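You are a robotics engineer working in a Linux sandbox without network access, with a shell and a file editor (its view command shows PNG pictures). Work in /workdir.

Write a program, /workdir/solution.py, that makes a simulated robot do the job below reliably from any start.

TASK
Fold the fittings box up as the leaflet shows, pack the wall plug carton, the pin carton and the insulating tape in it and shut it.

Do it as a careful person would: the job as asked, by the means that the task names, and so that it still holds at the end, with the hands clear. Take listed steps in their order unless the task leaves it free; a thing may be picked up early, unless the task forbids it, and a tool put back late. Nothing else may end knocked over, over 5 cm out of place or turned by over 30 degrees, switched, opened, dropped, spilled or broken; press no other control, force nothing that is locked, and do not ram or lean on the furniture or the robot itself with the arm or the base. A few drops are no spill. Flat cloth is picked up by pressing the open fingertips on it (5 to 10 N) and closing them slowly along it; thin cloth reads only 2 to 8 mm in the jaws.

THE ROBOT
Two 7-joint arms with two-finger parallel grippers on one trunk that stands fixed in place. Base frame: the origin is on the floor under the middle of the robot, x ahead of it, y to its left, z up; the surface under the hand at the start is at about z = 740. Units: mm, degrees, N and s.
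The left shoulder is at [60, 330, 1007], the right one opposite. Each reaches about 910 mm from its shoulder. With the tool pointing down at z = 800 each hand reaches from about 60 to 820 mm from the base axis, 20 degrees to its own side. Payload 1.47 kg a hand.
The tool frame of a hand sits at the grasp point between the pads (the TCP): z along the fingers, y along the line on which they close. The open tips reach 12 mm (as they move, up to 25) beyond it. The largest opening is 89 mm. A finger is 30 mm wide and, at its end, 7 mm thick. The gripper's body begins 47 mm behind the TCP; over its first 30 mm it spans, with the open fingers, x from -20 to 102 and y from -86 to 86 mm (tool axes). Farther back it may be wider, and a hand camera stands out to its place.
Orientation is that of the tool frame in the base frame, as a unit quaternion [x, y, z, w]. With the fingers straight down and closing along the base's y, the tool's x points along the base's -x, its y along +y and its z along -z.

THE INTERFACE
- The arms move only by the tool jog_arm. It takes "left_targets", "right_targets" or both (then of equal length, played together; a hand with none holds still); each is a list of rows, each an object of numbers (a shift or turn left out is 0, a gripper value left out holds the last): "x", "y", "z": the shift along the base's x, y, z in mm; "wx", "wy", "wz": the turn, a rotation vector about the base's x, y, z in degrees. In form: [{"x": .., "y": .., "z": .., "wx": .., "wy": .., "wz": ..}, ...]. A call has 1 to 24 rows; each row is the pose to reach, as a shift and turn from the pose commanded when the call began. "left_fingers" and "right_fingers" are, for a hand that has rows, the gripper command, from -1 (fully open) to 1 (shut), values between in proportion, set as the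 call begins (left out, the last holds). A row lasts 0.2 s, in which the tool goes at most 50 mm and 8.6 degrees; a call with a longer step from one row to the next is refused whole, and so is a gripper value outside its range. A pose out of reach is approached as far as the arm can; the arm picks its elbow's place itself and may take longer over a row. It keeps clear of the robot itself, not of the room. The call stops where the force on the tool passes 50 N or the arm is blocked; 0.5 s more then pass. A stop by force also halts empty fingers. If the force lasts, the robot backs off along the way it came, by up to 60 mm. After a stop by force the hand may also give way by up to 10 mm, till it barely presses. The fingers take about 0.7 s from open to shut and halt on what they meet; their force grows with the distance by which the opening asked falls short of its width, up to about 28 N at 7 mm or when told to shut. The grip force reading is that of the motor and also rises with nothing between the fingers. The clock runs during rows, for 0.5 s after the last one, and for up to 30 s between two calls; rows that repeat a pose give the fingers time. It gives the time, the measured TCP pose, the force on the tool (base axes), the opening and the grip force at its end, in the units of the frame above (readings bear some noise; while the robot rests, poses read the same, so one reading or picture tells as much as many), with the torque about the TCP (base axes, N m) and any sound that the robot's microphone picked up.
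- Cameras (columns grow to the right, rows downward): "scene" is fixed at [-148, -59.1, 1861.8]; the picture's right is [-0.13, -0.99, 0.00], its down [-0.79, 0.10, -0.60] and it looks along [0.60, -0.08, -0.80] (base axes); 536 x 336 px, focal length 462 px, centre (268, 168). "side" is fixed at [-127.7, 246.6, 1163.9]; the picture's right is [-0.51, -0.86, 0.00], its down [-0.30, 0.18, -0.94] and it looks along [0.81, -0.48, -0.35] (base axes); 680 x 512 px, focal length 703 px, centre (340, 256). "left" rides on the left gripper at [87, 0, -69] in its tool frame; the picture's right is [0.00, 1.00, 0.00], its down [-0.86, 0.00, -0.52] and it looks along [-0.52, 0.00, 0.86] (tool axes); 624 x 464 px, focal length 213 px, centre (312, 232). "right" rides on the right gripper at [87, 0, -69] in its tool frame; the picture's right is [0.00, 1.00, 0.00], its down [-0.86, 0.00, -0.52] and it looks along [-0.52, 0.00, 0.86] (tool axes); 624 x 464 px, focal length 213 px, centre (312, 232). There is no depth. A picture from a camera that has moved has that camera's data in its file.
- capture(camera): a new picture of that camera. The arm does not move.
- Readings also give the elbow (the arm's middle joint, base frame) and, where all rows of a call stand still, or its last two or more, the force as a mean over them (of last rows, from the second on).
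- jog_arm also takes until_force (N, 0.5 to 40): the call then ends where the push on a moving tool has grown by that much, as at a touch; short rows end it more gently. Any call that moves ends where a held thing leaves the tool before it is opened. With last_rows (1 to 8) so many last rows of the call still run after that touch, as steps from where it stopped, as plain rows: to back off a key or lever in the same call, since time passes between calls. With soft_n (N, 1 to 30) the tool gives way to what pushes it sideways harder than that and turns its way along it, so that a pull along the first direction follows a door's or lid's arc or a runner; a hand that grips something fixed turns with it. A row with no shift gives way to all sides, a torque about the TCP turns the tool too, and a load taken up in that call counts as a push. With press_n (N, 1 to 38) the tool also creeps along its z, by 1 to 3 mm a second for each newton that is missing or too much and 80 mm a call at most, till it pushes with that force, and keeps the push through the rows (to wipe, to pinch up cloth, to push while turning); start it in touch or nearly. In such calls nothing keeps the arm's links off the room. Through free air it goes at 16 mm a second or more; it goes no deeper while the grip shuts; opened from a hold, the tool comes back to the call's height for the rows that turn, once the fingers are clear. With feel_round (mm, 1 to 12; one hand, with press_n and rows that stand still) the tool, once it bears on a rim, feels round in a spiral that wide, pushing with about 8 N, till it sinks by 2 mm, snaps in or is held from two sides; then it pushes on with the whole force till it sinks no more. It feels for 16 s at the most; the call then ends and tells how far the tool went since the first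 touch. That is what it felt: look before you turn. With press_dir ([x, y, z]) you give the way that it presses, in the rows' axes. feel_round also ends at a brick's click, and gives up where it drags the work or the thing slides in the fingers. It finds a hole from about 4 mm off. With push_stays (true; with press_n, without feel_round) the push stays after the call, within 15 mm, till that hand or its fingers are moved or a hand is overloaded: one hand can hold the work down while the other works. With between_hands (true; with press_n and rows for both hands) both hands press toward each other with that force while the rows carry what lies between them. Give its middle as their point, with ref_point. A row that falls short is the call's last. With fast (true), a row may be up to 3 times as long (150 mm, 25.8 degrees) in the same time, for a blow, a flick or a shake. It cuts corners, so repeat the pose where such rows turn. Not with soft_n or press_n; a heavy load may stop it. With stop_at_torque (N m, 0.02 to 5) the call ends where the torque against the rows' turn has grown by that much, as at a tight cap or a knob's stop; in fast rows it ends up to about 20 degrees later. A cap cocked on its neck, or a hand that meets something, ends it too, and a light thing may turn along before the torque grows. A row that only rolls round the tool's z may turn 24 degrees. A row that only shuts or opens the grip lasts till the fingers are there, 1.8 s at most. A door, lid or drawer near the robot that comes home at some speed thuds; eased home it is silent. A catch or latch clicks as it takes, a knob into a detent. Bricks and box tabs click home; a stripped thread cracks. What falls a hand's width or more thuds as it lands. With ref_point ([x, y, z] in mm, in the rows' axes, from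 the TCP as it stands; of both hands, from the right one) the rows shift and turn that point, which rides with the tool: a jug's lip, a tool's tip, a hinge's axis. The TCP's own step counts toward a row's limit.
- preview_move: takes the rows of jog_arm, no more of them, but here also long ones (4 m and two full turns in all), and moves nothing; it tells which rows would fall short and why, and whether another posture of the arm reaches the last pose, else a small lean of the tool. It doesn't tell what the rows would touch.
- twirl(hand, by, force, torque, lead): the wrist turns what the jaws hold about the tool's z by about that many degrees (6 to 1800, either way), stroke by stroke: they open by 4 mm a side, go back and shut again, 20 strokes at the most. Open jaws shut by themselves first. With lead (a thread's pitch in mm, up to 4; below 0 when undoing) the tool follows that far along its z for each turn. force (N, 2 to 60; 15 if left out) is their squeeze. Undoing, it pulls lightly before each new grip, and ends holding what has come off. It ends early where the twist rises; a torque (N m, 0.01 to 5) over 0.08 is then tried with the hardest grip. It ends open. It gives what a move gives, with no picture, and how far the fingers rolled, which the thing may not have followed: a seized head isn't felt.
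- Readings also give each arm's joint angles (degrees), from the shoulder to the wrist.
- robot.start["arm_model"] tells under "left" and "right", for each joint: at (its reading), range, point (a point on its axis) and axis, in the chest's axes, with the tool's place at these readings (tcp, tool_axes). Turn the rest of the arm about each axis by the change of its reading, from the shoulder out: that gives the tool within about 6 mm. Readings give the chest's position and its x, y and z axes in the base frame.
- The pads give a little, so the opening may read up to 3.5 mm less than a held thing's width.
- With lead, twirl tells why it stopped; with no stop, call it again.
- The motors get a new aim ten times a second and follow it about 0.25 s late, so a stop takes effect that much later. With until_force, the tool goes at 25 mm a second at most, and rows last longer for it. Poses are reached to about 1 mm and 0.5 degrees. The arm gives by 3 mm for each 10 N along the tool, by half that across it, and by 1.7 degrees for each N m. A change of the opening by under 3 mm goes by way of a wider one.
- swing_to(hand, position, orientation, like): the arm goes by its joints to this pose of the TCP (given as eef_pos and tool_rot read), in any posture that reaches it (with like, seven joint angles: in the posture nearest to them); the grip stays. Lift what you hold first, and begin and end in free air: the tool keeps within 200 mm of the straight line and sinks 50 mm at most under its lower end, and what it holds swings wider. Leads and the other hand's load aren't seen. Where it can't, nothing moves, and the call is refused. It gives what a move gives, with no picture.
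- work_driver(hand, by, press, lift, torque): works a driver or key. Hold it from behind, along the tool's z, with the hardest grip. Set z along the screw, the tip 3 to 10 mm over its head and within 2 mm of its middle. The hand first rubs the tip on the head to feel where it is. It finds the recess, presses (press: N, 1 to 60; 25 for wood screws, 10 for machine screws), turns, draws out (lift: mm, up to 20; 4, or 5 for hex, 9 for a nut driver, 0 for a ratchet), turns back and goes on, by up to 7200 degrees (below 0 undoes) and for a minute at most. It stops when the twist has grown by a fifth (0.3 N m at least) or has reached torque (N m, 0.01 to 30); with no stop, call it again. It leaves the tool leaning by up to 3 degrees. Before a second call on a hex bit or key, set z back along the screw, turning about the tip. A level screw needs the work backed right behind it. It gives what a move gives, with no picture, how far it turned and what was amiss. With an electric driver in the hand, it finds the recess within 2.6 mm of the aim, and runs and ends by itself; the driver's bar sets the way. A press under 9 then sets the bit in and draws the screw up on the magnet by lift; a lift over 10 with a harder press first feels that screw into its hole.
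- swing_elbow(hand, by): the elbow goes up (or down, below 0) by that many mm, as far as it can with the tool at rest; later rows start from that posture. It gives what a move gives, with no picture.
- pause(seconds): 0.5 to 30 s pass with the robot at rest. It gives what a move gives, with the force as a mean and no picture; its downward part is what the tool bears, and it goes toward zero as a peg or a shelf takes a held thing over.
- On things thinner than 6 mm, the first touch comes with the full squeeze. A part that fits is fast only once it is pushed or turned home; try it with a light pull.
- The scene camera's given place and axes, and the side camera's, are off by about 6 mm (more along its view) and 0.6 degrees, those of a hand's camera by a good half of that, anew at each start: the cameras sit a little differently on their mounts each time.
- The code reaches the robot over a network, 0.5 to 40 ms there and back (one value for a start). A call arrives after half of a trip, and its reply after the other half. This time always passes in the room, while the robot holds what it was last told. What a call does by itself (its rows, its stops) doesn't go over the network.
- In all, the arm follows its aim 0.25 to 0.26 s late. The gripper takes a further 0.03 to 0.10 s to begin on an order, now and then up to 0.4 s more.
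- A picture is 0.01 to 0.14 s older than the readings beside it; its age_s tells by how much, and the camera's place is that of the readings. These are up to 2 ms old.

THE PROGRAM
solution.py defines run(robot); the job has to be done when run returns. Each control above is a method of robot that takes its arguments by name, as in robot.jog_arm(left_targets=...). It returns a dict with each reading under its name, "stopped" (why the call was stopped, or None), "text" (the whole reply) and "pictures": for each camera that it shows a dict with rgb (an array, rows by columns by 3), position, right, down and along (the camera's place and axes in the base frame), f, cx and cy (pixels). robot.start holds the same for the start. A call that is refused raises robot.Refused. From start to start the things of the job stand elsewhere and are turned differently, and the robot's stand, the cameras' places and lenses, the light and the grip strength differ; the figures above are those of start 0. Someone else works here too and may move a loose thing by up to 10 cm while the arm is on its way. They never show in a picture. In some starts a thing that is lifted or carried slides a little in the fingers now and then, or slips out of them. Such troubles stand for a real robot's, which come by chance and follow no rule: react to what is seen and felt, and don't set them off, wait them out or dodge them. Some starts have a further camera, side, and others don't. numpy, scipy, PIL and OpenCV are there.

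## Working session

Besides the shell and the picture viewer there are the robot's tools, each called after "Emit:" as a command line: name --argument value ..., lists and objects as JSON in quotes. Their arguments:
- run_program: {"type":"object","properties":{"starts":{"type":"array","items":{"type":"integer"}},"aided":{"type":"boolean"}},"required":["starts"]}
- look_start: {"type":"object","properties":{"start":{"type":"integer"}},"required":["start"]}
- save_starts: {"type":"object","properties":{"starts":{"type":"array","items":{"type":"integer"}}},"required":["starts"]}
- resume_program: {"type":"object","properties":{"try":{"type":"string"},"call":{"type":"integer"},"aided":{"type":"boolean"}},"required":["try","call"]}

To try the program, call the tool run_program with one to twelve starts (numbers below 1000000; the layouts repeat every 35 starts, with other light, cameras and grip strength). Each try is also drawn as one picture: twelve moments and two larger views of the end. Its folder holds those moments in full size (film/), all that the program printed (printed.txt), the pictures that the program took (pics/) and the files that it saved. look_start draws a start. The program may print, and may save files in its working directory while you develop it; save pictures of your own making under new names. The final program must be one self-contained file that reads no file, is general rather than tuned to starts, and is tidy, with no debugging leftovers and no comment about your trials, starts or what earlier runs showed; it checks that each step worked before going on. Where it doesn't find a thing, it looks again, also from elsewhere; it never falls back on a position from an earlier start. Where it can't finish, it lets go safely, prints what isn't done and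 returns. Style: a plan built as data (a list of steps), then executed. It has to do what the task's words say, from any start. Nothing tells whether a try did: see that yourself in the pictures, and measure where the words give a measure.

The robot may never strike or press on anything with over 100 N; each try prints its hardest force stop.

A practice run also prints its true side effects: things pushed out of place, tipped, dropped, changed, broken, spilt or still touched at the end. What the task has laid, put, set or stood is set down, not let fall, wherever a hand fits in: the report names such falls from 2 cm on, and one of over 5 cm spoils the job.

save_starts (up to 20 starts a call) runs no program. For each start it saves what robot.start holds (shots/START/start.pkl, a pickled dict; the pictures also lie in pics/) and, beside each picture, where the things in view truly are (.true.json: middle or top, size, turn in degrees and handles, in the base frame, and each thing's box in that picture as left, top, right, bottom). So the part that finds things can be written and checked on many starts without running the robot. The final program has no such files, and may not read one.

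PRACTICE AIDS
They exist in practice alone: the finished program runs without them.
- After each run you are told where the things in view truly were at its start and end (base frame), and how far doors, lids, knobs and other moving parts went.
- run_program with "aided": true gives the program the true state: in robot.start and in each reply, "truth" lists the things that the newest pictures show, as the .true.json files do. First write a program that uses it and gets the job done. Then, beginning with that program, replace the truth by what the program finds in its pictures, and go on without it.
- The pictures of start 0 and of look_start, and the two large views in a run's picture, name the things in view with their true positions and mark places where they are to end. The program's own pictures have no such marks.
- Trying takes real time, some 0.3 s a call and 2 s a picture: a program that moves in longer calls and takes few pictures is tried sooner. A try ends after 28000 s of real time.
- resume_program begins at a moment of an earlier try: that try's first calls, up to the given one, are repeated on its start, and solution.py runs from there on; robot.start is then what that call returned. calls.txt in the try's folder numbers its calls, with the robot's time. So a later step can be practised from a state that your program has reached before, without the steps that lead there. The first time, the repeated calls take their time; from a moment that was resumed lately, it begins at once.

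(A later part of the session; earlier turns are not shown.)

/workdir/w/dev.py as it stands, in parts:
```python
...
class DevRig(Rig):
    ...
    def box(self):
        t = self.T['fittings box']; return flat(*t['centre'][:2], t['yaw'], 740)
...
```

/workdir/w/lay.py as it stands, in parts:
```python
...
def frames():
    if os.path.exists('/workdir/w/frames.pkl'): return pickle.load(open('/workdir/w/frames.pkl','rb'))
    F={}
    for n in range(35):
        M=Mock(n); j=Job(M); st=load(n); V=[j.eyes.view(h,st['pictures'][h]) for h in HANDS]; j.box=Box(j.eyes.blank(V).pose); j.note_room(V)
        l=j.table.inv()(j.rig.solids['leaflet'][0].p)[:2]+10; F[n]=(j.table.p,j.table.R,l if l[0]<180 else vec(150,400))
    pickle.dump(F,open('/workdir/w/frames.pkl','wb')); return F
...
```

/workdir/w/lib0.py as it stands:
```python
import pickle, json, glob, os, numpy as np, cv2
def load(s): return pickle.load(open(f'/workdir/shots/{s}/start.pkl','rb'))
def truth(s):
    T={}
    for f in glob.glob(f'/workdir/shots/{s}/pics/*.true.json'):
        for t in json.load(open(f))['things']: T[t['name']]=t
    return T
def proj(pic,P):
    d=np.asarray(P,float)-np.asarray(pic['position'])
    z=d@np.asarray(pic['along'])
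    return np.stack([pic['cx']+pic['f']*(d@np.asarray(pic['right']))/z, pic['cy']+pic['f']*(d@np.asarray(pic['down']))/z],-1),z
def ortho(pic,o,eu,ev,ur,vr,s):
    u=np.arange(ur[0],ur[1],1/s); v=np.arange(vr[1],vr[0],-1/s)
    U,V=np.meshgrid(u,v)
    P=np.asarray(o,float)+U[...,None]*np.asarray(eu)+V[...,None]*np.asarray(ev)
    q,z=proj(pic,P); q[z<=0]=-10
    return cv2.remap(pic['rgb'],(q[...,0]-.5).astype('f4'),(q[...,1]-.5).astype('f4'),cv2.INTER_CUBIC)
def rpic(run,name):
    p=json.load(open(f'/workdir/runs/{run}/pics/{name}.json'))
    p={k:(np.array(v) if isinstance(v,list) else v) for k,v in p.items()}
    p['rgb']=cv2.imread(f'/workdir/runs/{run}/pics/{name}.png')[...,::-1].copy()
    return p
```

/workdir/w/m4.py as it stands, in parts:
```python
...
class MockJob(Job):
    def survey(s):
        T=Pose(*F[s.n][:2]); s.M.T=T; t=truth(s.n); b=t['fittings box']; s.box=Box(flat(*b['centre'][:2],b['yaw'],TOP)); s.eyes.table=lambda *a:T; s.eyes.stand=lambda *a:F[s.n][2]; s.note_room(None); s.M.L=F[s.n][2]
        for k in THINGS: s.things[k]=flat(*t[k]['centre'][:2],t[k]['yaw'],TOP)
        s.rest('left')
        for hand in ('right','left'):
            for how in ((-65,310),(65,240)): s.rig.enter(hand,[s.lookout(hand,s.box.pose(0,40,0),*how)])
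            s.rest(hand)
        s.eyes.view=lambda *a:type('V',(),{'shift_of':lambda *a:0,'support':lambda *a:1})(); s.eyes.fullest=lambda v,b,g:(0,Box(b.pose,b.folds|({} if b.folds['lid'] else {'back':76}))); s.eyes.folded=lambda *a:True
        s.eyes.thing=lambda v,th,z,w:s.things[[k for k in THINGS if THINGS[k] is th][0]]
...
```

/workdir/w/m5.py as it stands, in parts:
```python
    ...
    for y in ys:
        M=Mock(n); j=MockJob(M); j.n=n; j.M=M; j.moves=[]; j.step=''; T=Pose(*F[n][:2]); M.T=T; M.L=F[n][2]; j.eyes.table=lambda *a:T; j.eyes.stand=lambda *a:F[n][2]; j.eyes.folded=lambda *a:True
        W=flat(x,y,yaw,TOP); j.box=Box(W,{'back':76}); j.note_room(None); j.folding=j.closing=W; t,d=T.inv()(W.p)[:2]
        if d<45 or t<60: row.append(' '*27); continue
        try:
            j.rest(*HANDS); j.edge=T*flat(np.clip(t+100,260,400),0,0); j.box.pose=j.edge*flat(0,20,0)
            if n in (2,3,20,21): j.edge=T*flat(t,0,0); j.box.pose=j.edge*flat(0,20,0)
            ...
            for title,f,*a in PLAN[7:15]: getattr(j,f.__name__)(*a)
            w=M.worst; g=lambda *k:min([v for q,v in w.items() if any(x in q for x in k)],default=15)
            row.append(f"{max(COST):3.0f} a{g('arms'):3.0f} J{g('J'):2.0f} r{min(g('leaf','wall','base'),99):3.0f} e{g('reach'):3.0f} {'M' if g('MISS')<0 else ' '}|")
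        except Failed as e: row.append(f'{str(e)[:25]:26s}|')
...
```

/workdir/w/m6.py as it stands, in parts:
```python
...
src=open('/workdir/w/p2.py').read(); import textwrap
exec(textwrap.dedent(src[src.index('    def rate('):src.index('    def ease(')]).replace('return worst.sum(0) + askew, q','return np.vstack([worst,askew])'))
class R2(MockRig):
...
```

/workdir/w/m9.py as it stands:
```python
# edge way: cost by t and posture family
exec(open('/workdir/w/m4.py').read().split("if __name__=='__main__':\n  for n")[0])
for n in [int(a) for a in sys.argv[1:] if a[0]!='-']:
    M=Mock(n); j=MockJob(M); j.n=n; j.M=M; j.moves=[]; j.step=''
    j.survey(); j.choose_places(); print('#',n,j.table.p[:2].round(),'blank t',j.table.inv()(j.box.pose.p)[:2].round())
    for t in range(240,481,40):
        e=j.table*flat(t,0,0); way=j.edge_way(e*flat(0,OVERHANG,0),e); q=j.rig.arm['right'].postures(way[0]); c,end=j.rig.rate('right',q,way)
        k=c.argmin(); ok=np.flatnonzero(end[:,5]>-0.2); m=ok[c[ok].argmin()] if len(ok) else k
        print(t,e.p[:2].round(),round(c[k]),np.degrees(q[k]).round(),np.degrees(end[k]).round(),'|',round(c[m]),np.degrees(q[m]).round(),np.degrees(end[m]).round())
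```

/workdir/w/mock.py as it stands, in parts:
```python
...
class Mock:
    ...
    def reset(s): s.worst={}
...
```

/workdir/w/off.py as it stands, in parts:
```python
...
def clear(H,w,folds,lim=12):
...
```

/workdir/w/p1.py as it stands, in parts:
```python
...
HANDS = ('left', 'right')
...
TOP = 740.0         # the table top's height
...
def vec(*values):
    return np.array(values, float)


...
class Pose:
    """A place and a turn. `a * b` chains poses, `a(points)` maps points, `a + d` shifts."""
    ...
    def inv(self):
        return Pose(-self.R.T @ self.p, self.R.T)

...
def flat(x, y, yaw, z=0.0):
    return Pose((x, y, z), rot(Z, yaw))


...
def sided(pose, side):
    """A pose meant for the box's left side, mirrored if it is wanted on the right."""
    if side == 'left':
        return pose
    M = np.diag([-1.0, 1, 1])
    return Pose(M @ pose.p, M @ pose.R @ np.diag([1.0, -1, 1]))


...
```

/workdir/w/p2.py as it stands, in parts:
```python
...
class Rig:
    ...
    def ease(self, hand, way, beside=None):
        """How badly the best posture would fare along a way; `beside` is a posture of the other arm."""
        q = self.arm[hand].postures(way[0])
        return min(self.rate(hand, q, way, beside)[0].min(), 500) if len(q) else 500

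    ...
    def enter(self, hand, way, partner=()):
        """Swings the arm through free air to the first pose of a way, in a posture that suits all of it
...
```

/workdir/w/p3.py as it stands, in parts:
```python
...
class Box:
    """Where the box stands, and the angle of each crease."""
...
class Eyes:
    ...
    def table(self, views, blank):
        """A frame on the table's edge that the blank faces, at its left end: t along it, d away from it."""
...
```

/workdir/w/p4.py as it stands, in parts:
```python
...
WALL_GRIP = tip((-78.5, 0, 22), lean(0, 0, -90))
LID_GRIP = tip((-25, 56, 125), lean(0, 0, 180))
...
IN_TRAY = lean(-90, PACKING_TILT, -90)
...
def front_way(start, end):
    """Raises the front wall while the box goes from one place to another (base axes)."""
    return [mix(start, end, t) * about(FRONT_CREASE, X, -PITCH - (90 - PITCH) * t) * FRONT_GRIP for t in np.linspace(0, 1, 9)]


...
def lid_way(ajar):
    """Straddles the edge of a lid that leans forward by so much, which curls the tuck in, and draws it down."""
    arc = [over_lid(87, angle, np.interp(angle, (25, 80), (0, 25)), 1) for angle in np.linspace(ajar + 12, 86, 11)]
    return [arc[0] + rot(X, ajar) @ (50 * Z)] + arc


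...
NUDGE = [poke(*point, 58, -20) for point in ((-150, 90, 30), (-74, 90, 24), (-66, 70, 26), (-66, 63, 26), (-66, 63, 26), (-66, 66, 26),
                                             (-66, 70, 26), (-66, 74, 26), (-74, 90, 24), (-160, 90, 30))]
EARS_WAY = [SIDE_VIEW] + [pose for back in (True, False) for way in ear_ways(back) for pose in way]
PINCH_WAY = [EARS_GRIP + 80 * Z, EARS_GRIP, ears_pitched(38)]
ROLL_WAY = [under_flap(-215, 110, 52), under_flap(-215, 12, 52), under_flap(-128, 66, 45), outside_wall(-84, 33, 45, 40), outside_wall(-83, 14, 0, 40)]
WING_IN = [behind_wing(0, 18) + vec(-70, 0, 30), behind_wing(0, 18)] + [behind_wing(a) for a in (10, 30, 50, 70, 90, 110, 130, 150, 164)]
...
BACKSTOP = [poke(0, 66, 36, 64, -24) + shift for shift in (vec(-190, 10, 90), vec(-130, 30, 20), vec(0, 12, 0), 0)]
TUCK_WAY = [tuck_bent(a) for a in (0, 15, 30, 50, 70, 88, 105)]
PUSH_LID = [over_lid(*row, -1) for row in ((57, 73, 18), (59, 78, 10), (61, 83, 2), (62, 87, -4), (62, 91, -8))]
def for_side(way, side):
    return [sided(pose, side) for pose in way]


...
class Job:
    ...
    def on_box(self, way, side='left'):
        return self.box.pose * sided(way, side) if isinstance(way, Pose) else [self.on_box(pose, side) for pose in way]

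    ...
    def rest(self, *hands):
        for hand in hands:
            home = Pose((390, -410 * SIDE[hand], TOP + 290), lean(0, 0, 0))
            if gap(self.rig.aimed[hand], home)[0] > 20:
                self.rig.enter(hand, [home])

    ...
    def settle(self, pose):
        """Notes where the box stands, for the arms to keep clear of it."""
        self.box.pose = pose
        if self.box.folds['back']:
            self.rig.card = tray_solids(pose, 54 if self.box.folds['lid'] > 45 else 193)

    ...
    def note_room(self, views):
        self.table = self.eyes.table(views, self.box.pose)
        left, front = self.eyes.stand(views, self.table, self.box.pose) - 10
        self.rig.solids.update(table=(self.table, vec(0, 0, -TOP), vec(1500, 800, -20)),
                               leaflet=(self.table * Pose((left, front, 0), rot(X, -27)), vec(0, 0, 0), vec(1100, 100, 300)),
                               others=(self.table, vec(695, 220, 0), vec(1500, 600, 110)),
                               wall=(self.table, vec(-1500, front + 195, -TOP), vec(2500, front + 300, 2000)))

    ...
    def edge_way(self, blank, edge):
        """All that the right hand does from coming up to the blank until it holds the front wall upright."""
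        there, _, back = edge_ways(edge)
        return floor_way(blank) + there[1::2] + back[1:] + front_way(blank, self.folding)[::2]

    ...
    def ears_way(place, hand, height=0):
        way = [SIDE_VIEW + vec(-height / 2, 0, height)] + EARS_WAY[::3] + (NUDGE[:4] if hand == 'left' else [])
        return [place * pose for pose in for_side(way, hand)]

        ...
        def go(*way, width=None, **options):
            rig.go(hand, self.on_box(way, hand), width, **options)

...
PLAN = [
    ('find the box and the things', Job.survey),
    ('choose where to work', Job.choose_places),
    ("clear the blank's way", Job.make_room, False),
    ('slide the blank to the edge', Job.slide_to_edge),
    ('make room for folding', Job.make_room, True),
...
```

View /workdir/runs/059_start13/pics/000_scene.png

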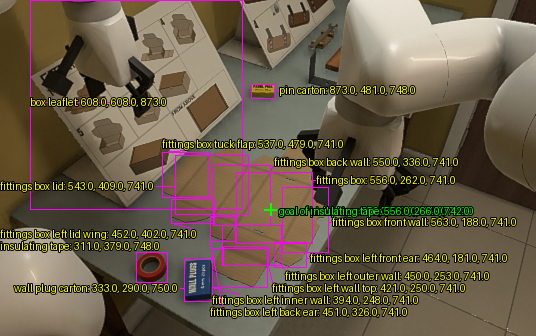

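```bash
cd /workdir/w; cat lay.py; cat mock.py; python3 - <<'E'
import pickle,numpy as np
F=pickle.load(open('/workdir/w/frames.pkl','rb'))
for n in (13,0,2): print(n,F[n][0].round(),np.degrees(np.arctan2(F[n][1][1,0],F[n][1][0,0])).round(),F[n][2])
E
```

```text
# top views of layouts in table axes
import sys,time,pickle,os
exec(open('/workdir/w/mock.py').read())
for _f in ('p3','p4'): exec(open(f'/workdir/w/{_f}.py').read())
def frames():
    if os.path.exists('/workdir/w/frames.pkl'): return pickle.load(open('/workdir/w/frames.pkl','rb'))
    F={}
    for n in range(35):
        M=Mock(n); j=Job(M); st=load(n); V=[j.eyes.view(h,st['pictures'][h]) for h in HANDS]; j.box=Box(j.eyes.blank(V).pose); j.note_room(V)
        l=j.table.inv()(j.rig.solids['leaflet'][0].p)[:2]+10; F[n]=(j.table.p,j.table.R,l if l[0]<180 else vec(150,400))
    pickle.dump(F,open('/workdir/w/frames.pkl','wb')); return F
S=.36
def canvas(n,T,l):
    im=np.full((300,380,3),255,np.uint8); Ti=T.inv()
    def px(P): q=Ti(P)[...,:2]; return np.int32(np.stack([(q[...,0]+230)*S,300-(q[...,1]+230)*S],-1))
    def poly(P,c,w=1,cl=True): cv2.polylines(im,[px(np.array(P,float))],cl,c,w,cv2.LINE_AA)
    poly(T([(900,0,0),(0,0,0),(0,585,0),(900,585,0)]),(0,0,0),1,False); poly(T([(*l,0),(l[0]+420,l[1],0)]),(0,0,0),3)
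    for sy in (330,-330):
        for r in (670,): poly([(60+r*math.cos(a),sy+r*math.sin(a),0) for a in np.linspace(-2,2,60)],(0,170,0) if sy>0 else (200,120,0),1,False)
    poly([(160,-430,0),(160,430,0)],(120,120,120),2); cv2.putText(im,str(n),(4,16),0,.6,(0,0,0),2)
    return im,poly
def blank(poly,P,c):
    for nm,pn in PANELS.items(): poly(P(np.c_[pn[3],np.zeros(len(pn[3]))]),c)
COL={'wall plug carton':(255,0,0),'pin carton':(0,190,220),'insulating tape':(0,0,255)}
def thing(poly,k,P,w=2): c=THINGS[k].corners[::2]; poly(P(c[cv2.convexHull(np.float32(c[:,:2]),returnPoints=False)[:,0]]),COL[k],w)
def sheet2(ims,n=4):
    while len(ims)%n: ims.append(ims[0]*0+255)
    cv2.imwrite('/workdir/w/a.png',np.vstack([np.hstack(ims[i:i+n]) for i in range(0,len(ims),n)]))
if __name__=='__main__':
    F=frames(); ims=[]
    for n in map(int,sys.argv[1:]):
        T=Pose(*F[n][:2]); im,poly=canvas(n,T,F[n][2]); t=truth(n); b=t['fittings box']; blank(poly,flat(*b['centre'][:2],b['yaw'],TOP),(60,120,170))
        for k in THINGS: thing(poly,k,flat(*t[k]['centre'][:2],t[k]['yaw'],TOP))
        ims.append(im)
    sheet2(ims)
exec(open('/workdir/w/off.py').read())
import sys; sys.path.insert(0,'/workdir/w')
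from lib0 import load, truth
Rot=Rotation
def fk(a,q):
    p,R,P,Ax=a.chain(q[None]); return Pose(p[0],R[0]),P[0],Ax[0]
Arm.fk=fk
def tab(s): return flat(480,322,-90,740) if s in (2,3,20,21) else flat(265,130,0,740) if s==13 else flat(261,0,-45,740)
def track(a,goal,q,iters=12):
    for _ in range(iters):
        now,P,Ax=a.fk(q); e=np.r_[(goal.p-now.p)/200,Rot.from_matrix(goal.R@now.R.T).as_rotvec()]
        if np.linalg.norm(e)<2e-3: break
        J=np.vstack([np.cross(Ax,now.p-P).T/200,Ax.T]); W=np.ones(7)
        for _ in range(3):
            Jw=J*W; dq=W*(Jw.T@np.linalg.solve(Jw@Jw.T+0.001*np.eye(6),e)); dq*=min(1,0.15/(abs(dq).max()+1e-9))
            bad=((q+dq<a.limits[:,0])|(q+dq>a.limits[:,1]))&(W>0)
            if not bad.any(): break
            W[bad]=0
        q=np.clip(q+dq,a.limits[:,0],a.limits[:,1])
    return q,np.linalg.norm(e)*200
def spheres(a,q):
    H,P,Ax=a.fk(q); k=P[5]-Ax[4]*np.sign(Ax[4]@(P[5]-P[3]))*270
    L=[(P[1]+(P[3]-P[1])*t,55) for t in (0,.33,.66,1)]+[(k+(P[5]-k)*t,48) for t in (0,.25,.5,.75)]+[(P[5],70),(H(0,0,-247),55),(H(0,0,-190),45),(H(0,0,-140),48)]
    L+=[(H(0,y,z),32) for y in (-24,24) for z in (-75,-105)]+[(H(93,0,-84),28),(H(0,0,0),20),(H(0,-30,-38),22),(H(0,30,-38),22)]
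    return np.array([l[0] for l in L]),np.array([l[1] for l in L])
def boxd(p,lo,hi): return np.linalg.norm(np.maximum(np.maximum(lo-p,p-hi),0),axis=1)
class Mock:
    class Refused(Exception): pass
    def __init__(s,n):
        st=load(n); s.T=tab(n); s.L=(135,383); s.arm={h:Arm(st['arm_model'][h],Pose((0,0,1007))) for h in HANDS}; s.q={h:np.radians(st[h+'_joint angles']) for h in HANDS}
        s.cmd={h:s.arm[h].fk(s.q[h])[0] for h in HANDS}; s.w={h:88.8 for h in HANDS}; s.truth=list(truth(n).values()); s.t=0; s.reset()
        s.start=dict(s.rep(),arm_model=st['arm_model'],**{'chest position':[0,0,1007],'chest axes':np.eye(3)})
    def reset(s): s.worst={}
    def low(s,k,v): s.worst[k]=min(s.worst.get(k,1e9),v)
    def rep(s):
        r={'time':s.t,'stopped':None,'text':'','truth':s.truth,'pictures':{c:None for c in ('left','right','scene','side')}}
        for h in HANDS:
            H=s.arm[h].fk(s.q[h])[0]
            r.update({h+'_eef_pos':H.p,h+'_tool_rot':Rot.from_matrix(H.R).as_quat(),h+'_joint angles':np.degrees(s.q[h]),h+'_ft_force':np.zeros(3),h+'_ft_torque':np.zeros(3),h+'_gripper_width':s.w[h],h+'_gripper_force':0})
        return r
    def check(s,moved):
        sp={h:spheres(s.arm[h],s.q[h]) for h in HANDS}
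        s.low('arms',(np.linalg.norm(sp['left'][0][:,None]-sp['right'][0],axis=2)-sp['left'][1][:,None]-sp['right'][1]).min())
        for h in moved:
            a=s.arm[h]; m=np.degrees(np.minimum(s.q[h]-a.limits[:,0],a.limits[:,1]-s.q[h])); j=int(m.argmin())
            if m[j]<15: s.low(f'{h[0]}J{j+1}',m[j])
            p,r=sp[h]; t=s.T.inv()(p)
            Lf=(Pose((0,s.L[1],0),rot(X,-27))).inv()(t)
            s.low(h[0]+'leaf',(boxd(Lf,A(s.L[0],0,0),A(s.L[0]+420,100,300))-r).min()); s.low(h[0]+'wall',(580-t[:,1]-r).min())
            s.low(h[0]+'tab',(boxd(t[:12],A(0,0,-800),A(1400,580,0))-r[:12]).min())
            s.low(h[0]+'base',min((boxd(p[5:],A(-150,-430,0),A(160,430,745))-r[5:]).min(),(np.linalg.norm(p[7:,:2]-a.points[0,:2],axis=1)-65-r[7:]).min()))
            s.low(h[0]+'reach',649-np.linalg.norm(p[8]-p[0]))
    def jog_arm(s,**k):
        hs=[h for h in HANDS if h+'_targets' in k]; c0=dict(s.cmd)
        for i in range(len(k[hs[0]+'_targets'])):
            for h in hs:
                r=k[h+'_targets'][i]; goal=Pose(c0[h].p+A(r['x'],r['y'],r['z']),Rot.from_rotvec(np.radians([r['wx'],r['wy'],r['wz']])).as_matrix()@c0[h].R)
                q0=s.q[h]; d,an=gap(goal,s.cmd[h])
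                for t in (.5,1): s.q[h],e=track(s.arm[h],mix(s.cmd[h],goal,t),s.q[h])
                s.cmd[h]=goal
                if e>1.5: s.low(h[0]+'MISS',-e)
                s.low(h[0]+'dq',-np.degrees(abs(s.q[h]-q0)).max()*8/max(an,d/6,2))
            s.check(hs); s.t+=.2
        for h in hs:
            if h+'_fingers' in k: s.w[h]=(1-k[h+'_fingers'])*44.4
        s.t+=.5; return s.rep()
    def swing_to(s,hand,position,orientation,like=None):
        goal=Pose(position,Rot.from_quat(orientation).as_matrix()); q1,e=track(s.arm[hand],goal,np.radians(like) if like is not None else s.q[hand],60); q0=s.q[hand]
        if e>1.5: s.low(hand[0]+'MISS',-e)
        for t in np.linspace(0,1,12):
            s.q[hand]=q0+(q1-q0)*t; s.check([hand]); s.low(hand[0]+'swingz',s.arm[hand].fk(s.q[hand])[0].p[2]-740)
        s.cmd[hand]=goal; s.t+=3; return s.rep()
    def pause(s,seconds): s.t+=seconds; return s.rep()
    def capture(s,camera): return s.rep()
    def report(s,tag):
        lim={'arms':25,'leaf':45,'wall':45,'tab':20,'base':30,'reach':25,'dq':-28,'swingz':150}
        print(f'{tag:10s} t={s.t:.0f}',{k:round(v) for k,v in s.worst.items() if v<lim.get(k,lim.get(k[1:],1e9))},*[np.round(np.degrees(s.q[h])).astype(int) for h in HANDS]); s.reset()
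13 [265. 144. 740.] 0.0 [135. 375.]
0 [206. -17. 740.] -45.0 [155. 395.]
2 [477. 344. 740.] -90.0 [125. 400.]
```

```bash
cd /workdir/w; cat > m7.py <<'E'
# per-phase ease over places: m7.py N part
exec(open('/workdir/w/m4.py').read().split("if __name__")[0])
n=int(sys.argv[1]); M=Mock(n); j=MockJob(M); j.n=n; j.M=M; j.moves=[]; j.step=''; j.survey(); j.rest(*HANDS)
R=lambda w:for_side(w,'right')
PH={'earsL':('left',EARS_WAY[::3]+NUDGE[:4]),'pinchL':('left',PINCH_WAY),'frontR':('right',front_way(Pose(),Pose())[-1:]),
    'earsR':('right',R(EARS_WAY[::3])),'rollR':('right',R(ROLL_WAY)),'rollL':('left',ROLL_WAY),'wallR':('right',R([WALL_GRIP+45*Z,WALL_GRIP])),
    'lidL':('left',[LID_GRIP+90*Z,LID_GRIP]),'wingR':('right',R(WING_IN[::3])),'wingL':('left',WING_IN[::3]),'back':('left',BACKSTOP),'tuckR':('right',[sided(LID_GRIP,'right')]+TUCK_WAY[::3]),'shutR':('right',lid_way(0)[::5]+PUSH_LID[-1:]),
    'inL':('left',[Pose((0,0,z),IN_TRAY) for z in (150,30)]),'inR':('right',[Pose((0,0,z),IN_TRAY) for z in (150,30)])}
out={}
yaws=list(range(-130,-9,15))[int(sys.argv[2])::2]
for yaw in yaws:
  for x in range(320,601,35):
    for dy in (0,35,70):
        P=flat(x,0,yaw,TOP); td=j.table.inv()(P([(u,v,0) for u in (-80,80) for v in (-50,55)]))
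        P=P+vec(0,-td[:,1].min()-30+dy,0)
        j.box=Box(P,{'back':76}); j.settle(P)
        out[x,dy,yaw]=(P.p[1],td[:,0].min(),{k:j.rig.ease(h,[P*p for p in w]) for k,(h,w) in PH.items()})
pickle.dump(out,open(f'/workdir/w/cache/ph{sys.argv[2]}.pkl','wb'))
E
export OMP_NUM_THREADS=1; time (python3 m7.py 13 0 & python3 m7.py 13 1; wait); cat > m8.py <<'E'
import pickle
o={}
for k in (0,1): o.update(pickle.load(open(f'/workdir/w/cache/ph{k}.pkl','rb')))
for g in (('earsL','pinchL','frontR'),('pinchL','earsR','rollR','wallR'),('wallR','rollL'),('lidL','wingR'),('wingL','tuckR'),('back','tuckR','shutR'),('lidL','wingR','wingL','back','tuckR','shutR'),('inL','inR')):
    print(g)
    for key,(y,t,c) in sorted(o.items(),key=lambda e:sum(e[1][2][k] for k in g))[:5]: print('   ',key,round(y),round(t),[round(c[k]) for k in g])
E
python3 m8.py
```

```text
('earsL', 'pinchL', 'frontR')
    (355, 0, -130) 211 0 [30, 42, 0]
    (320, 0, -130) 211 -35 [22, 63, 0]
    (425, 0, -100) 203 96 [107, 38, 0]
    (390, 0, -115) 210 45 [105, 40, 3]
    (390, 0, -100) 203 61 [99, 51, 0]
('pinchL', 'earsR', 'rollR', 'wallR')
    (425, 70, -130) 281 70 [29, 1, 21, 10]
    (460, 70, -130) 281 105 [26, 4, 25, 9]
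    (390, 70, -130) 281 35 [35, 0, 20, 10]
    (600, 0, -115) 211 255 [30, 3, 26, 10]
    (495, 70, -130) 281 140 [26, 6, 27, 10]
('wallR', 'rollL')
    (320, 0, -85) 198 -2 [10, 37]
    (355, 0, -70) 207 15 [10, 37]
    (390, 0, -70) 207 50 [10, 37]
    (425, 0, -70) 207 85 [10, 42]
    (495, 0, -55) 209 143 [17, 41]
('lidL', 'wingR')
    (495, 35, -85) 234 173 [0, 0]
    (495, 70, -85) 269 173 [0, 0]
    (565, 35, -100) 239 236 [0, 0]
    (530, 35, -85) 234 208 [0, 0]
    (460, 35, -85) 234 138 [0, 0]
('wingL', 'tuckR')
    (320, 0, -130) 211 -35 [4, 18]
    (320, 0, -115) 210 -25 [1, 21]
    (355, 0, -115) 210 10 [1, 23]
    (320, 35, -115) 245 -25 [5, 21]
    (355, 0, -130) 211 0 [10, 17]
('back', 'tuckR', 'shutR')
    (320, 0, -40) 204 -39 [2, 3, 4]
    (355, 0, -40) 204 -4 [0, 3, 8]
    (390, 0, -40) 204 31 [0, 3, 18]
    (320, 0, -130) 211 -35 [1, 18, 4]
    (320, 0, -115) 210 -25 [0, 21, 11]
('lidL', 'wingR', 'wingL', 'back', 'tuckR', 'shutR')
    (320, 0, -130) 211 -35 [0, 13, 4, 1, 18, 4]
    (320, 0, -115) 210 -25 [0, 13, 1, 0, 21, 11]
    (355, 0, -115) 210 10 [0, 12, 1, 1, 23, 13]
    (390, 0, -115) 210 45 [0, 12, 4, 1, 24, 14]
    (320, 35, -115) 245 -25 [0, 17, 5, 7, 21, 12]
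('inL', 'inR')
    (530, 0, -85) 199 208 [0, 0]
    (460, 0, -130) 211 105 [0, 0]
    (460, 0, -10) 178 107 [0, 0]
    (565, 35, -10) 213 212 [0, 0]
    (495, 0, -85) 199 173 [0, 0]
real	1m31.430s
user	2m44.481s
sys	0m0.125s
```

```bash
cd /workdir/w; cat >> m8.py <<'E'
for k in ('earsL','pinchL','rollL','earsR','rollR','wingL','back'):
    print(k,' '*3,*[f'{x:4d}' for x in range(320,601,35)],'   dy35')
    for yaw in range(-130,-39,15): print(f'{yaw:8d}',*[f'{o[x,0,yaw][2][k]:4.0f}' for x in range(320,601,35)],' | ',*[f'{o[x,35,yaw][2][k]:4.0f}' for x in range(320,500,35)])
E
python3 m8.py | tail -56
```

```text
earsL      320  355  390  425  460  495  530  565  600    dy35
    -130   22   30  151  500  500  500  500  500  500  |   110  120  322  500  500  500
    -115   97   99  105  127  500  500  500  500  500  |   256  260  268  352  500  500
    -100   96   97   99  107  114  155  500  500  500  |   256  258  260  273  284  461
     -85  312  303  301  302  303  306  310  324  500  |   445  442  442  443  445  448
     -70  278  478  462  450  443  442  442  444  446  |   308  460  449  443  442  443
     -55  424  381  500  346  485  462  446  441  441  |   463  324  295  387  470  453
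     -40  500  500  500  500  429  144  200  263  255  |   500  500  500  397  247  249
pinchL      320  355  390  425  460  495  530  565  600    dy35
    -130   63   42   35   33   28   27   27   28   28  |    57   41   35   32   27   26
    -115  133   49   40   34   34   28   29   30   30  |    88   59   42   35   31   27
    -100  164  107   51   38   36   36   35   34   35  |   144   83   50   38   35   35
     -85  223  145   54   40   35   34   30   32   32  |   244  111   62   45   36   35
     -70  167   85   70   46   39   34   30   27   28  |   285  112   87   52   38   34
     -55  423  120   53   39   36   32   27   26   26  |   195  161   72   47   38   35
     -40   68   48   35   30   30   28   26   26   25  |   149   65   45   34   33   29
rollL      320  355  390  425  460  495  530  565  600    dy35
    -130  100   99  100  104  500  500  500  500  500  |   264  262  264  274  500  500
    -115  427  428  430  428  427  427  452  500  500  |   447  444  448  444  444  453
    -100  445  444  448  448  447  448  447  447  447  |   447  449  451  458  472  491
     -85   37   49  203  444  449  448  450  450  450  |   160  152  213  448  447  451
     -70   55   37   37   42   66  198  422  468  477  |   112   93   90   97   94  249
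     -55  200  153  100  111   52   41   46   71  139  |   240   94   58   72   60   63
     -40  500  424  255  151  109   96   93   54   39  |   500  347  199  106  103   95
earsR      320  355  390  425  460  495  530  565  600    dy35
    -130    1    3    9   16   18   18   16   14   11  |     1    1    1    4    8   11
    -115   41   33   26   21   18   15    9    5    3  |    32   28   22   18   14   11
    -100   31   18    6    0    1    1    1    1    2  |    25   18    6    2    1    1
     -85    0    0    1    0    0    0    0    0    3  |     0    1    1    1    0    0
     -70    0    0    0    0    0    0    1   10  492  |     0    1    0    0    0    0
     -55    0    1    0    1    6  115  500  500  500  |     1    1    0    2   16  500
     -40    2    4   26  500  500  500  500  500  500  |     2   11  500  500  500  500
rollR      320  355  390  425  460  495  530  565  600    dy35
    -130   32   28   30   29   33   35   34   34   32  |    23   24   26   26   28   30
    -115   68   59   54   37   32   31   31   24   26  |    50   48   43   41   32   32
    -100   32   29   28   27   27   28   29   30   31  |    31   30   26   26   27   28
     -85   31   31   32   32   33   33   35   35   38  |    30   30   31   32   33   33
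     -70   35   36   37   44   41   46   52   65  500  |    35   35   36   37   45   47
     -55   52   46   43   42   43   47  500  500  500  |    55   54   58   59   63   82
     -40   27   27   31  500  500  500  500  500  500  |    30   30  431  500  500  500
wingL      320  355  390  425  460  495  530  565  600    dy35
    -130    4   10  500  500  500  500  500  500  500  |     5   14  500  500  500  500
    -115    1    1    4   19  500  500  500  500  500  |     5    5   10   76  500  500
    -100   13   13   13   13   15   24  500  500  500  |    96   95   95   97  101  132
     -85   82   75   75   75   75   75   75   77   91  |   223  221  222  222  221  222
     -70  122   67  123  133  133  133  133  133  133  |    49  106  258  316  316  316
     -55  237  133   81   19   34   72   76   75   75  |   215  234   61   25   97  209
     -40  500  483  253  119   31   10    1    2    2  |   467  402  213  125   25    7
back      320  355  390  425  460  495  530  565  600    dy35
    -130    1  500  500  500  500  500  500  500  500  |     1  500  500  500  500  500
    -115    0    1    1  500  500  500  500  500  500  |     7    7  500  500  500  500
    -100   75   75   75   75   75  500  500  500  500  |   221  221  221  221  500  500
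     -85  297  297  297  297  298  298  298  312  500  |   441  441  441  441  442  442
     -70  395  441  441  441  441  441  441  442  442  |   441  441  447  448  453  470
     -55   34   81  223  394  441  441  441  441  441  |   165  165  283  441  441  441
     -40    2    0    0   18   79  162  317  319  319  |    32   32   32   75  173  333
```

```bash
cd /workdir/w; export OMP_NUM_THREADS=1; sed -i 's/if d<45 or t<60/if d<40 or t<40/' m5.py; time (python3 m5.py 13 320,340,360 195,205,215 =-122,-130 > cache/a.txt & python3 m5.py 13 320,340,360 195,205,215 =-138,-146 > cache/b.txt; wait); cat cache/a.txt cache/b.txt
```

```text
Traceback (most recent call last):
  File "/workdir/w/m5.py", line 20, in <module>
    for title,f,*a in PLAN[7:15]: getattr(j,f.__name__)(*a)
                                  ~~~~~~~~~~~~~~~~~~~~~^^^^
  File "<string>", line 660, in fold_ears
  File "<string>", line 30, in see
TypeError: Eyes.view() missing 1 required positional argument: 'hand'
Traceback (most recent call last):
  File "/workdir/w/m5.py", line 20, in <module>
    for title,f,*a in PLAN[7:15]: getattr(j,f.__name__)(*a)
                                  ~~~~~~~~~~~~~~~~~~~~~^^^^
  File "<string>", line 660, in fold_ears
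  File "<string>", line 30, in see
TypeError: Eyes.view() missing 1 required positional argument: 'hand'

real	0m1.032s
user	0m1.829s
sys	0m0.086s
```

```bash
cd /workdir/w; export OMP_NUM_THREADS=1; sed -i 's/j.eyes.folded=lambda \*a:True$/j.eyes.folded=lambda *a:True; j.eyes.view=lambda *a:None/' m5.py; time (python3 m5.py 13 320,340,360 195,205,215 =-122,-130 > cache/a.txt & python3 m5.py 13 320,340,360 195,205,215 =-138,-146 > cache/b.txt; wait); cat cache/a.txt cache/b.txt
```

```text
-122 320 the left arm finds no way | the left arm finds no way | the left arm finds no way |
-122 340 the right arm fell short  | the right arm fell short  | the right arm fell short  |
-122 360 the right arm fell short  | the right arm fell short  | 347 a  3 J-17 r-26 e 43 M|
-130 320 299 a 20 J 0 r -0 e 62  | 327 a 16 J 1 r -0 e 58  | 367 a 21 J 0 r -0 e 55  |
-130 340 286 a 16 J 1 r -0 e 42  | 318 a 15 J 2 r -0 e 41  | 217 a -1 J 1 r -0 e 38  |
-130 360 127 a  1 J 4 r  6 e 23  | 121 a -3 J 4 r  6 e 22  | 121 a -7 J 3 r  6 e 20  |
-138 320 272 a-12 J 4 r -0 e 34  | 278 a-14 J 5 r -0 e 31  | 285 a-20 J 6 r -0 e 28  |
-138 340 282 a-14 J 6 r -0 e 17  | 289 a-21 J 7 r -0 e 14  | 295 a-29 J 8 r -0 e 11  |
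-138 360 179 a -2 J 0 r -0 e  0  | the left arm finds no way | the left arm finds no way |
-146 320 304 a-38 J10 r -0 e  9  | 317 a-44 J 5 r -0 e  7  | 333 a-52 J 0 r -0 e  5  |
-146 340 the left arm finds no way | the left arm finds no way | the left arm finds no way |
-146 360 the left arm fell short   | the left arm fell short   | the left arm fell short   |
real	0m43.743s
user	1m14.410s
sys	0m0.108s
```

```bash
cd /workdir/w; export OMP_NUM_THREADS=1; python3 - <<'E'
s=open('m6.py').read()
s=s.replace("""replace('return worst.sum(0) + askew, q','return np.vstack([worst,askew])')""","""replace('return worst.sum(0) + askew + 40 * (q[:, 5] < -0.4), q','return np.vstack([worst,askew])')""")
open('m6.py','w').write(s)
E
(python3 m6.py 13 360,205,-130 360,210,-118 260 > cache/a.txt 2>&1 & python3 m6.py 13 375,205,-127 375,205,-115 220 > cache/b.txt 2>&1; wait); cut -c1-250 cache/a.txt; echo; cut -c1-250 cache/b.txt
```

```text
<2> park/14s [wal l25 w44 69,146>105,305]  [ -41  -23   -2  138   24   75 -117] [ -8 -27  -5 132  -2  75 -12]
<4> park/22s [ins l25 w52 47,235>365,265]  [  9  37  -8  64 -16  93 123] [ -8 -27  -5 132  -2  75 -12]
<5> lbase=-111 [ 16 -84   1 165   3  69  -2] [ 72  84 -63  99 155 106 -34]
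<7> lbase=-109 [-20  45  -3  54  28 125 124] [128  56 -68 112  70  46 155]
     l 121 {'miss': 0, 'lim': 32, 'spd': 18, 'crowd': 25, 'askew': 6, 'sw+partner': 40} [ 49 -34 -60 175  -8  -2 135]
<9> rJ7=4 [ 125   -6 -117  152  -13   25  160] [157  49 -95 119  53  60 171]
     r 115 {'miss': 0, 'lim': 16, 'spd': 0, 'crowd': 0, 'askew': 12, 'sw+partner': 86} [  13  -58   80  163  117   20 -147]
<10> rJ7=4 [ 125   -6 -117  152  -13   25  160] [  -1  -51   89  157  139   18 -171]
     r 79 {'miss': 0, 'lim': 3, 'spd': 0, 'crowd': 62, 'askew': 14, 'sw+partner': 1} [  10  -68   96  162  132   24 -144]
<11> rJ7=4 rbase=6 [ 125   -6 -117  152  -13   25  160] [ -55  -68   95  106   70   79 -118]
<12> arms=-3 [ 127   20 -132  140   19   55  123] [ -56  -71   99  107   74   76 -120]
     l 102 {'miss': 0, 'lim': 0, 'spd': 0, 'crowd': 95, 'askew': 3, 'sw+partner': 5} [ -8  42 -17  83  31 107 109]
<13> arms=2 [ 23  -8 -13 151  -3  37 153] [ -56  -71  100  107   74   76 -120]
<15> pack8l-1/38  [-32 -10  18 134   4  56 136] [ -8 -27  -5 132  -2  75 -12]
<16> pack300 park/9s [pin l55 w60 609,335>485,205] pack52l-1/42  [  93   28 -113  132   29   62  116] [ -8 -27  -5 132  -2  75 -12]
<17> pack6l-1/-13  [  91   31 -111  132   32   64  113] [ -8 -27  -5 132  -2  75 -12]
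     r 70 {'miss': 0, 'lim': 3, 'spd': 3, 'crowd': 0, 'askew': 8, 'sw+partner': 56} [  98  -51  -52  162 -120   22   88]
     r 88 {'miss': 0, 'lim': 2, 'spd': 0, 'crowd': 10, 'askew': 11, 'sw+partner': 65} [   9   53   84   76  -53   94 -159]
     r 183 {'miss': 0, 'lim': 4, 'spd': 0, 'crowd': 158, 'askew': 11, 'sw+partner': 10} [  15   55   80   68  -54   94 -160]
<21> arms=-13 [ -5  43   6 100  31  93 114] [  15   56   80   68  -55   95 -160]

<2> park/13s [wal l25 w44 69,146>105,305]  [ -41  -23   -2  138   24   75 -117] [ -8 -27  -5 132  -2  75 -12]
<4> park/19s [ins l25 w52 47,235>345,245]  [  8   7  -2 110 -28  59  88] [ -8 -27  -5 132  -2  75 -12]
<5> lbase=-130 [ 23 -95  -1 166  -2  79   2] [ 78  82 -62 109 155 108 -36]
     l 54 {'miss': 0, 'lim': 0, 'spd': 21, 'crowd': 19, 'askew': 8, 'sw+partner': 5} [-46  53  49  55   1 119 144]
<7> lbase=-130 [-46  53  49  55   1 119 144] [125  56 -67 112  71  46 150]
     l 130 {'miss': 0, 'lim': 26, 'spd': 28, 'crowd': 25, 'askew': 6, 'sw+partner': 45} [-127   30  111  173  -31   -5  156]
     r 181 {'miss': 0, 'lim': 89, 'spd': 0, 'crowd': 0, 'askew': 12, 'sw+partner': 80} [   8  -57   76  164  121   26 -160]
<10> rJ7=0 [-53   9  60 150 -18  27 166] [  -5  -54   87  159  137   28 -174]
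     r 96 {'miss': 0, 'lim': 12, 'spd': 30, 'crowd': 41, 'askew': 3, 'sw+partner': 11} [  25  -20   45  157 -167   13   97]
<11> rJ7=1 [-52   9  60 150 -18  26 166] [ 18  33  48 108 -31  52 -62]
<12> arms=6 [-55 -19  50 139  18  55 126] [ 20  38  44 109 -35  48 -59]
     l 132 {'miss': 0, 'lim': 1, 'spd': 0, 'crowd': 129, 'askew': 0, 'sw+partner': 2} [-21  41  -1  83  26 103 116]
<13> arms=5 lleaf=2 [  5  -6   5 149   1  37 152] [ 20  38  45 109 -35  48 -59]
<15> pack6l-1/41  [-36 -10  23 133   5  56 139] [ -8 -27  -5 132  -2  75 -12]
<16> pack300 park/11s [pin l55 w60 609,335>485,265] pack54l-1/40 lreach=5 [  93   27 -111  132   29   62  119] [ -8 -27  -5 132  -2  75 -12]
<17> pack2l-1/-3  [  91   29 -111  132   31   63  118] [ -8 -27  -5 132  -2  75 -12]
     r 56 {'miss': 0, 'lim': 34, 'spd': 8, 'crowd': 0, 'askew': 10, 'sw+partner': 4} [  3 -59  54 164 116  40 -88]
<18> rdq=-47 rJ5=4 [ 127    9 -138  120    6   66   51] [ 33 -42  28 159 103  14 -90]
     r 147 {'miss': 0, 'lim': 29, 'spd': 0, 'crowd': 10, 'askew': 8, 'sw+partner': 99} [  12   43   67   74  -39   87 -170]
     r 138 {'miss': 0, 'lim': 9, 'spd': 0, 'crowd': 105, 'askew': 13, 'sw+partner': 11} [  16   61   87   64  -62  100 -163]
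<21> arms=-1 [ -6  45   6  98  32  93 116] [  16   61   87   64  -63  100 -163]
```

```bash
cd /workdir/w; export OMP_NUM_THREADS=1; sed -e 's/PLAN\[7:15\]/PLAN[7:13]/; s/if d<40 or t<40/if d<30 or t<40/; s/np.clip(t+100,260,400)/int(os.environ.get("E",240))/' m5.py > m9.py; time (python3 m9.py 13 375,400,425,450 180,190,200 =-92,-100 > cache/a.txt & python3 m9.py 13 375,400,425,450 180,190,200 =-108,-116 > cache/b.txt; wait); cat cache/a.txt cache/b.txt
```

```text
-92 375 297 a 29 J 0 r-11 e 94  | the right arm fell short  | 346 a 29 J 4 r-29 e 94  |
-92 400 257 a 29 J 0 r-11 e 93  | the right arm fell short  | the right arm fell short  |
-92 425 231 a 29 J 0 r-11 e 93  | the right arm fell short  | the right arm fell short  |
-92 450 the right arm fell short  | the right arm fell short  | the right arm fell short  |
-100 375 244 a 29 J 1 r -3 e 95  | 324 a 29 J 7 r-12 e 95  | 309 a 29 J 6 r-20 e 95  |
-100 400 216 a 29 J 0 r -3 e 95  | 275 a 29 J12 r-12 e 95  | 292 a 29 J12 r-20 e 94  |
-100 425 165 a 29 J 0 r -3 e 77  | the right arm fell short  | 295 a 29 J15 r-20 e 71  |
-100 450 144 a 33 J 0 r -2 e 54 M| the right arm fell short  | 255 a 29 J15 r-20 e 48  |
-108 375 302 a 29 J 0 r  3 e 87  | the right arm fell short  | the right arm fell short  |
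-108 400 260 a 29 J 0 r  4 e 63  | the right arm fell short  | the right arm fell short  |
-108 425 216 a 30 J 0 r  4 e 40  | the right arm fell short  | the right arm fell short  |
-108 450 283 a 29 J11 r  4 e 17  | 281 a 29 J 9 r -5 e 14  | the right arm fell short  |
-116 375 347 a 30 J-4 r 16 e 56  | the right arm fell short  | 352 a 10 J-2 r -2 e 51  |
-116 400 298 a 27 J 0 r 16 e 32 M| 290 a 23 J 1 r  7 e 30  | 280 a 22 J 2 r -2 e 28  |
-116 425 267 a 31 J 0 r 16 e  9 M| the right arm fell short  | the right arm fell short  |
-116 450 the left arm fell short   | the left arm fell short   | the left arm finds no way |
real	0m43.963s
user	1m23.362s
sys	0m0.128s
```

```bash
cd /workdir/w; export OMP_NUM_THREADS=1; python3 - <<'E'
s=open('m9.py').read()
a=s.index("            j.rest(*HANDS)"); b=s.index("            w=M.worst")
s=s[:a]+"""            j.rest(*HANDS); j.box.folds.update(front=88); j.settle(W); COST.clear(); M.reset()
            j.rig.enter('right',front_way(W,W)[-1:],[j.ears_way(W,'left')]); j.rig.enter('left',j.ears_way(W,'left',130))
            for title,f,*a in PLAN[8:13]: getattr(j,f.__name__)(*a)
"""+s[b:]
s=s.replace("{max(COST):3.0f} a","{'/'.join('%.0f'%c for c in COST):20s} a")
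open('m9.py','w').write(s)
E
time (python3 m9.py 13 365,385,405,425 180,190,200 =-104,-112 > cache/a.txt & python3 m9.py 13 345,365,385,405 180,190,200 =-120,-128 > cache/b.txt; wait); cat cache/a.txt cache/b.txt
```

```text
-104 365 123/41/233/34/172    a 29 J 8 r -0 e113  | 151/67/280/39/64     a 15 J 0 r -9 e111  | 178/103/288/28/68    a 13 J 0 r-18 e109  |
-104 385 116/44/218/44/30     a 29 J 5 r -0 e 94  | 137/71/277/39/58     a 17 J 0 r -9 e 93  | 169/107/275/34/105   a  2 J 5 r-18 e 91  |
-104 405 106/46/194/38/37     a 29 J13 r -0 e 76  | 130/73/248/38/31     a 29 J 5 r -9 e 75  | 160/108/255/36/59    a 16 J 2 r-18 e 72  |
-104 425 99/48/168/31/36      a 29 J13 r -0 e 57  | 122/75/207/29/36     a 29 J14 r -9 e 56  | 155/110/272/28/36    a 29 J14 r-18 e 54  |
-112 365 155/35/283/167/138   a 29 J 0 r -7 e 81  | the right arm fell short  | 205/83/317/36/86     a 11 J 6 r -9 e 75  |
-112 385 150/37/218/62/158    a 29 J 0 r  1 e 61  | 170/58/256/36/39     a 29 J 8 r  0 e 59  | 192/86/268/34/50     a 22 J 4 r -9 e 56  |
-112 405 128/41/210/50/157    a 29 J 4 r  9 e 43  | 156/62/237/31/34     a 29 J 7 r  0 e 40  | 177/90/223/51/151    a 26 J 2 r -9 e 38  |
-112 425 126/48/201/41/149    a 29 J 7 r  9 e 24  | 151/70/216/42/128    a 29 J 7 r  0 e 21  | 182/99/218/26/44     a 23 J 0 r -9 e 19  |
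-120 345 135/18/278/137/139   a 31 J 0 r 12 e 71 M| the right arm fell short  | the right arm fell short  |
-120 365 the right arm fell short  | 171/35/282/151/65    a 29 J 0 r 10 e 50  | 191/54/321/129/59    a 29 J 1 r -3 e 48  |
-120 385 152/26/199/122/161   a 27 J-0 r-10 e 32 M| the right arm fell short  | the right arm fell short  |
-120 405 the right arm fell short  | 162/52/159/104/184   a 19 J 0 r 16 e 11  | 188/73/149/101/151   a 19 J 0 r  7 e 10  |
-128 345 127/14/244/50/48     a 29 J 0 r  2 e 45  | 132/15/257/46/43     a 29 J 0 r  2 e 44  | 147/23/266/43/40     a 29 J 0 r  2 e 42  |
-128 365 159/20/137/66/76     a 11 J 0 r 16 e 25 M| 155/22/131/70/83     a  7 J 0 r 16 e 24  | 154/30/127/71/88     a  3 J 1 r 16 e 23  |
-128 385 157/35/123/114/132   a 15 J 0 r 29 e  6  | 167/38/118/108/64    a 17 J 0 r 29 e  5 M| 157/46/110/107/65    a 15 J 0 r 28 e  4 M|
-128 405 the left arm fell short   | the left arm fell short   | the right arm finds no wa |
real	1m4.118s
user	2m0.361s
sys	0m0.132s
```

```bash
cd /workdir/w; export OMP_NUM_THREADS=1; cat > m10.py <<'E'
# per-phase mock over places: m10.py N phase xs dys yaws
exec(open('/workdir/w/m4.py').read().split("if __name__")[0])
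n=int(sys.argv[1]); ph=sys.argv[2]; xs,ys,yaws=[[int(v) for v in a.lstrip('=').split(',')] for a in sys.argv[3:6]]
class R2(MockRig):
    def ranked_postures(s,h,way,pa):
        q,c=Rig0.ranked_postures(s,h,way,pa); COST.append(c[0]); return q,c
Rig=R2; COST=[]
for yaw in yaws:
  for x in xs:
    row=[]
    for y in ys:
        M=Mock(n); j=MockJob(M); j.n=n; j.M=M; j.moves=[]; j.step=''; T=Pose(*F[n][:2]); M.T=T; M.L=F[n][2]; j.eyes.table=lambda *a:T; j.eyes.stand=lambda *a:F[n][2]; j.eyes.folded=lambda *a:True
        j.eyes.view=lambda *a:type('V',(),{'shift_of':lambda *a:0,'support':lambda *a:1})(); j.eyes.fullest=lambda v,b,g:(0,b)
        W=flat(x,y,yaw,TOP); j.box=Box(W,{'back':76}); j.note_room(None); j.folding=j.closing=W
        try:
            j.rest(*HANDS); COST.clear()
            if ph=='A':
                j.edge=T*flat(int(os.environ.get('E',240)),0,0); j.box.pose=j.edge*flat(0,20,0)
                j.rig.enter('right',j.edge_way(j.box.pose,j.edge)); j.rig.go('right',j.edge_way(j.box.pose,j.edge)[:-5]); M.reset()
                steps=PLAN[7:9]
            else:
                j.settle(W); M.reset(); steps={'R':PLAN[18:19],'L':PLAN[19:23],'D':PLAN[18:23]}[ph]
            for title,f,*a in steps: getattr(j,f.__name__)(*a)
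            if ph=='A': j.rig.enter('left',j.on_box(PINCH_WAY)); j.rig.go('left',j.on_box(PINCH_WAY))
            w=M.worst; g=lambda *k:min([v for q,v in w.items() if any(x in q for x in k)],default=15)
            row.append(f"{'/'.join('%.0f'%c for c in COST):{14 if ph=='A' else 22}s} a{g('arms'):3.0f} J{g('J'):2.0f} r{min(g('leaf','wall','base'),99):3.0f} e{g('reach'):3.0f} {'M' if g('MISS')<0 else ' '}|")
        except Failed as e: row.append(f'{str(e)[:30]:35s}|')
    print(yaw,x,*row,flush=True)
E
time (python3 m10.py 13 A 480,510,540,570 180,195,215 =-10,-20 > cache/a.txt & python3 m10.py 13 A 480,510,540,570 180,195,215 =-30,-40 > cache/b.txt; wait); cat cache/a.txt cache/b.txt
```

```text
-10 480 the left arm finds no way to i     | the left arm finds no way to i     | the left arm finds no way to i     |
-10 510 the left arm finds no way to i     | the left arm finds no way to i     | the left arm finds no way to i     |
-10 540 the left arm finds no way to i     | the right arm finds no way to      | the right arm finds no way to      |
-10 570 the right arm finds no way to      | the right arm finds no way to      | the right arm finds no way to      |
-20 480 the left arm finds no way to i     | the left arm finds no way to i     | the left arm finds no way to i     |
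-20 510 the left arm finds no way to i     | the left arm finds no way to i     | the left arm finds no way to i     |
-20 540 the left arm finds no way to i     | the left arm finds no way to i     | the left arm finds no way to i     |
-20 570 the right arm finds no way to      | the right arm finds no way to      | the right arm finds no way to      |
-30 480 the left arm finds no way to i     | the left arm finds no way to i     | the left arm finds no way to i     |
-30 510 the left arm finds no way to i     | the left arm finds no way to i     | the left arm finds no way to i     |
-30 540 4/368/78       a  6 J 0 r-19 e 31  | 4/287/79       a 10 J 0 r-64 e 22 M| 8/225/46       a 17 J 0 r-58 e 11  |
-30 570 9/319/63       a  5 J 0 r  9 e  8  | 28/127/40      a 17 J 4 r-41 e  0  | the right arm fell short           |
-40 480 the left arm fell short            | 4/300/119      a 39 J 0 r-58 e 88  | 4/231/116      a 41 J 0 r-34 e 75  |
-40 510 4/142/65       a 35 J 3 r-56 e 75  | 4/151/78       a 37 J 4 r-40 e 66  | 4/213/43       a 41 J 8 r -4 e 53  |
-40 540 4/152/42       a 32 J 6 r-36 e 52  | 4/206/73       a 35 J 6 r-22 e 43  | 4/284/72       a 39 J 9 r-17 e 31  |
-40 570 4/158/38       a 31 J 8 r-11 e 28  | 5/221/45       a 35 J10 r-17 e 20  | 8/332/65       a 41 J11 r-34 e  9  |
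real	0m16.376s
user	0m26.122s
sys	0m0.143s
```

```bash
cd /workdir/w; export OMP_NUM_THREADS=1; time (python3 m10.py 13 L 400,430,460,490 185,205 =-25,-35 > cache/a.txt & python3 m10.py 13 L 370,400,430,460 185,205 =-45,-55 > cache/b.txt; wait); cat cache/a.txt cache/b.txt
```

```text
-25 400 the left arm finds no way to i     | the right arm finds no way to      |
-25 430 the right arm finds no way to      | the right arm finds no way to      |
-25 460 the right arm finds no way to      | the right arm finds no way to      |
-25 490 the right arm finds no way to      | the right arm finds no way to      |
-35 400 the left arm finds no way to i     | the right arm finds no way to      |
-35 430 the right arm finds no way to      | the right arm finds no way to      |
-35 460 the right arm finds no way to      | the right arm finds no way to      |
-35 490 the right arm finds no way to      | the right arm finds no way to      |
-45 370 the left arm finds no way to i     | the left arm finds no way to i     |
-45 400 32/253/93/15/13/27     a 42 J 0 r-64 e 11 M| the left arm fell short            |
-45 430 the right arm finds no way to      | the right arm fell short           |
-45 460 the right arm finds no way to      | the right arm finds no way to      |
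-55 370 the left arm fell short            | the left arm fell short            |
-55 400 30/83/233/14/40/20     a 42 J 3 r-13 e 16  | 58/73/302/44/79/50     a 42 J 4 r-19 e  0  |
-55 430 145/42/398/261/112/34  a -4 J 9 r-32 e  0  | the right arm finds no way to      |
-55 460 the right arm finds no way to      | the right arm finds no way to      |
real	0m6.676s
user	0m9.738s
sys	0m0.104s
```

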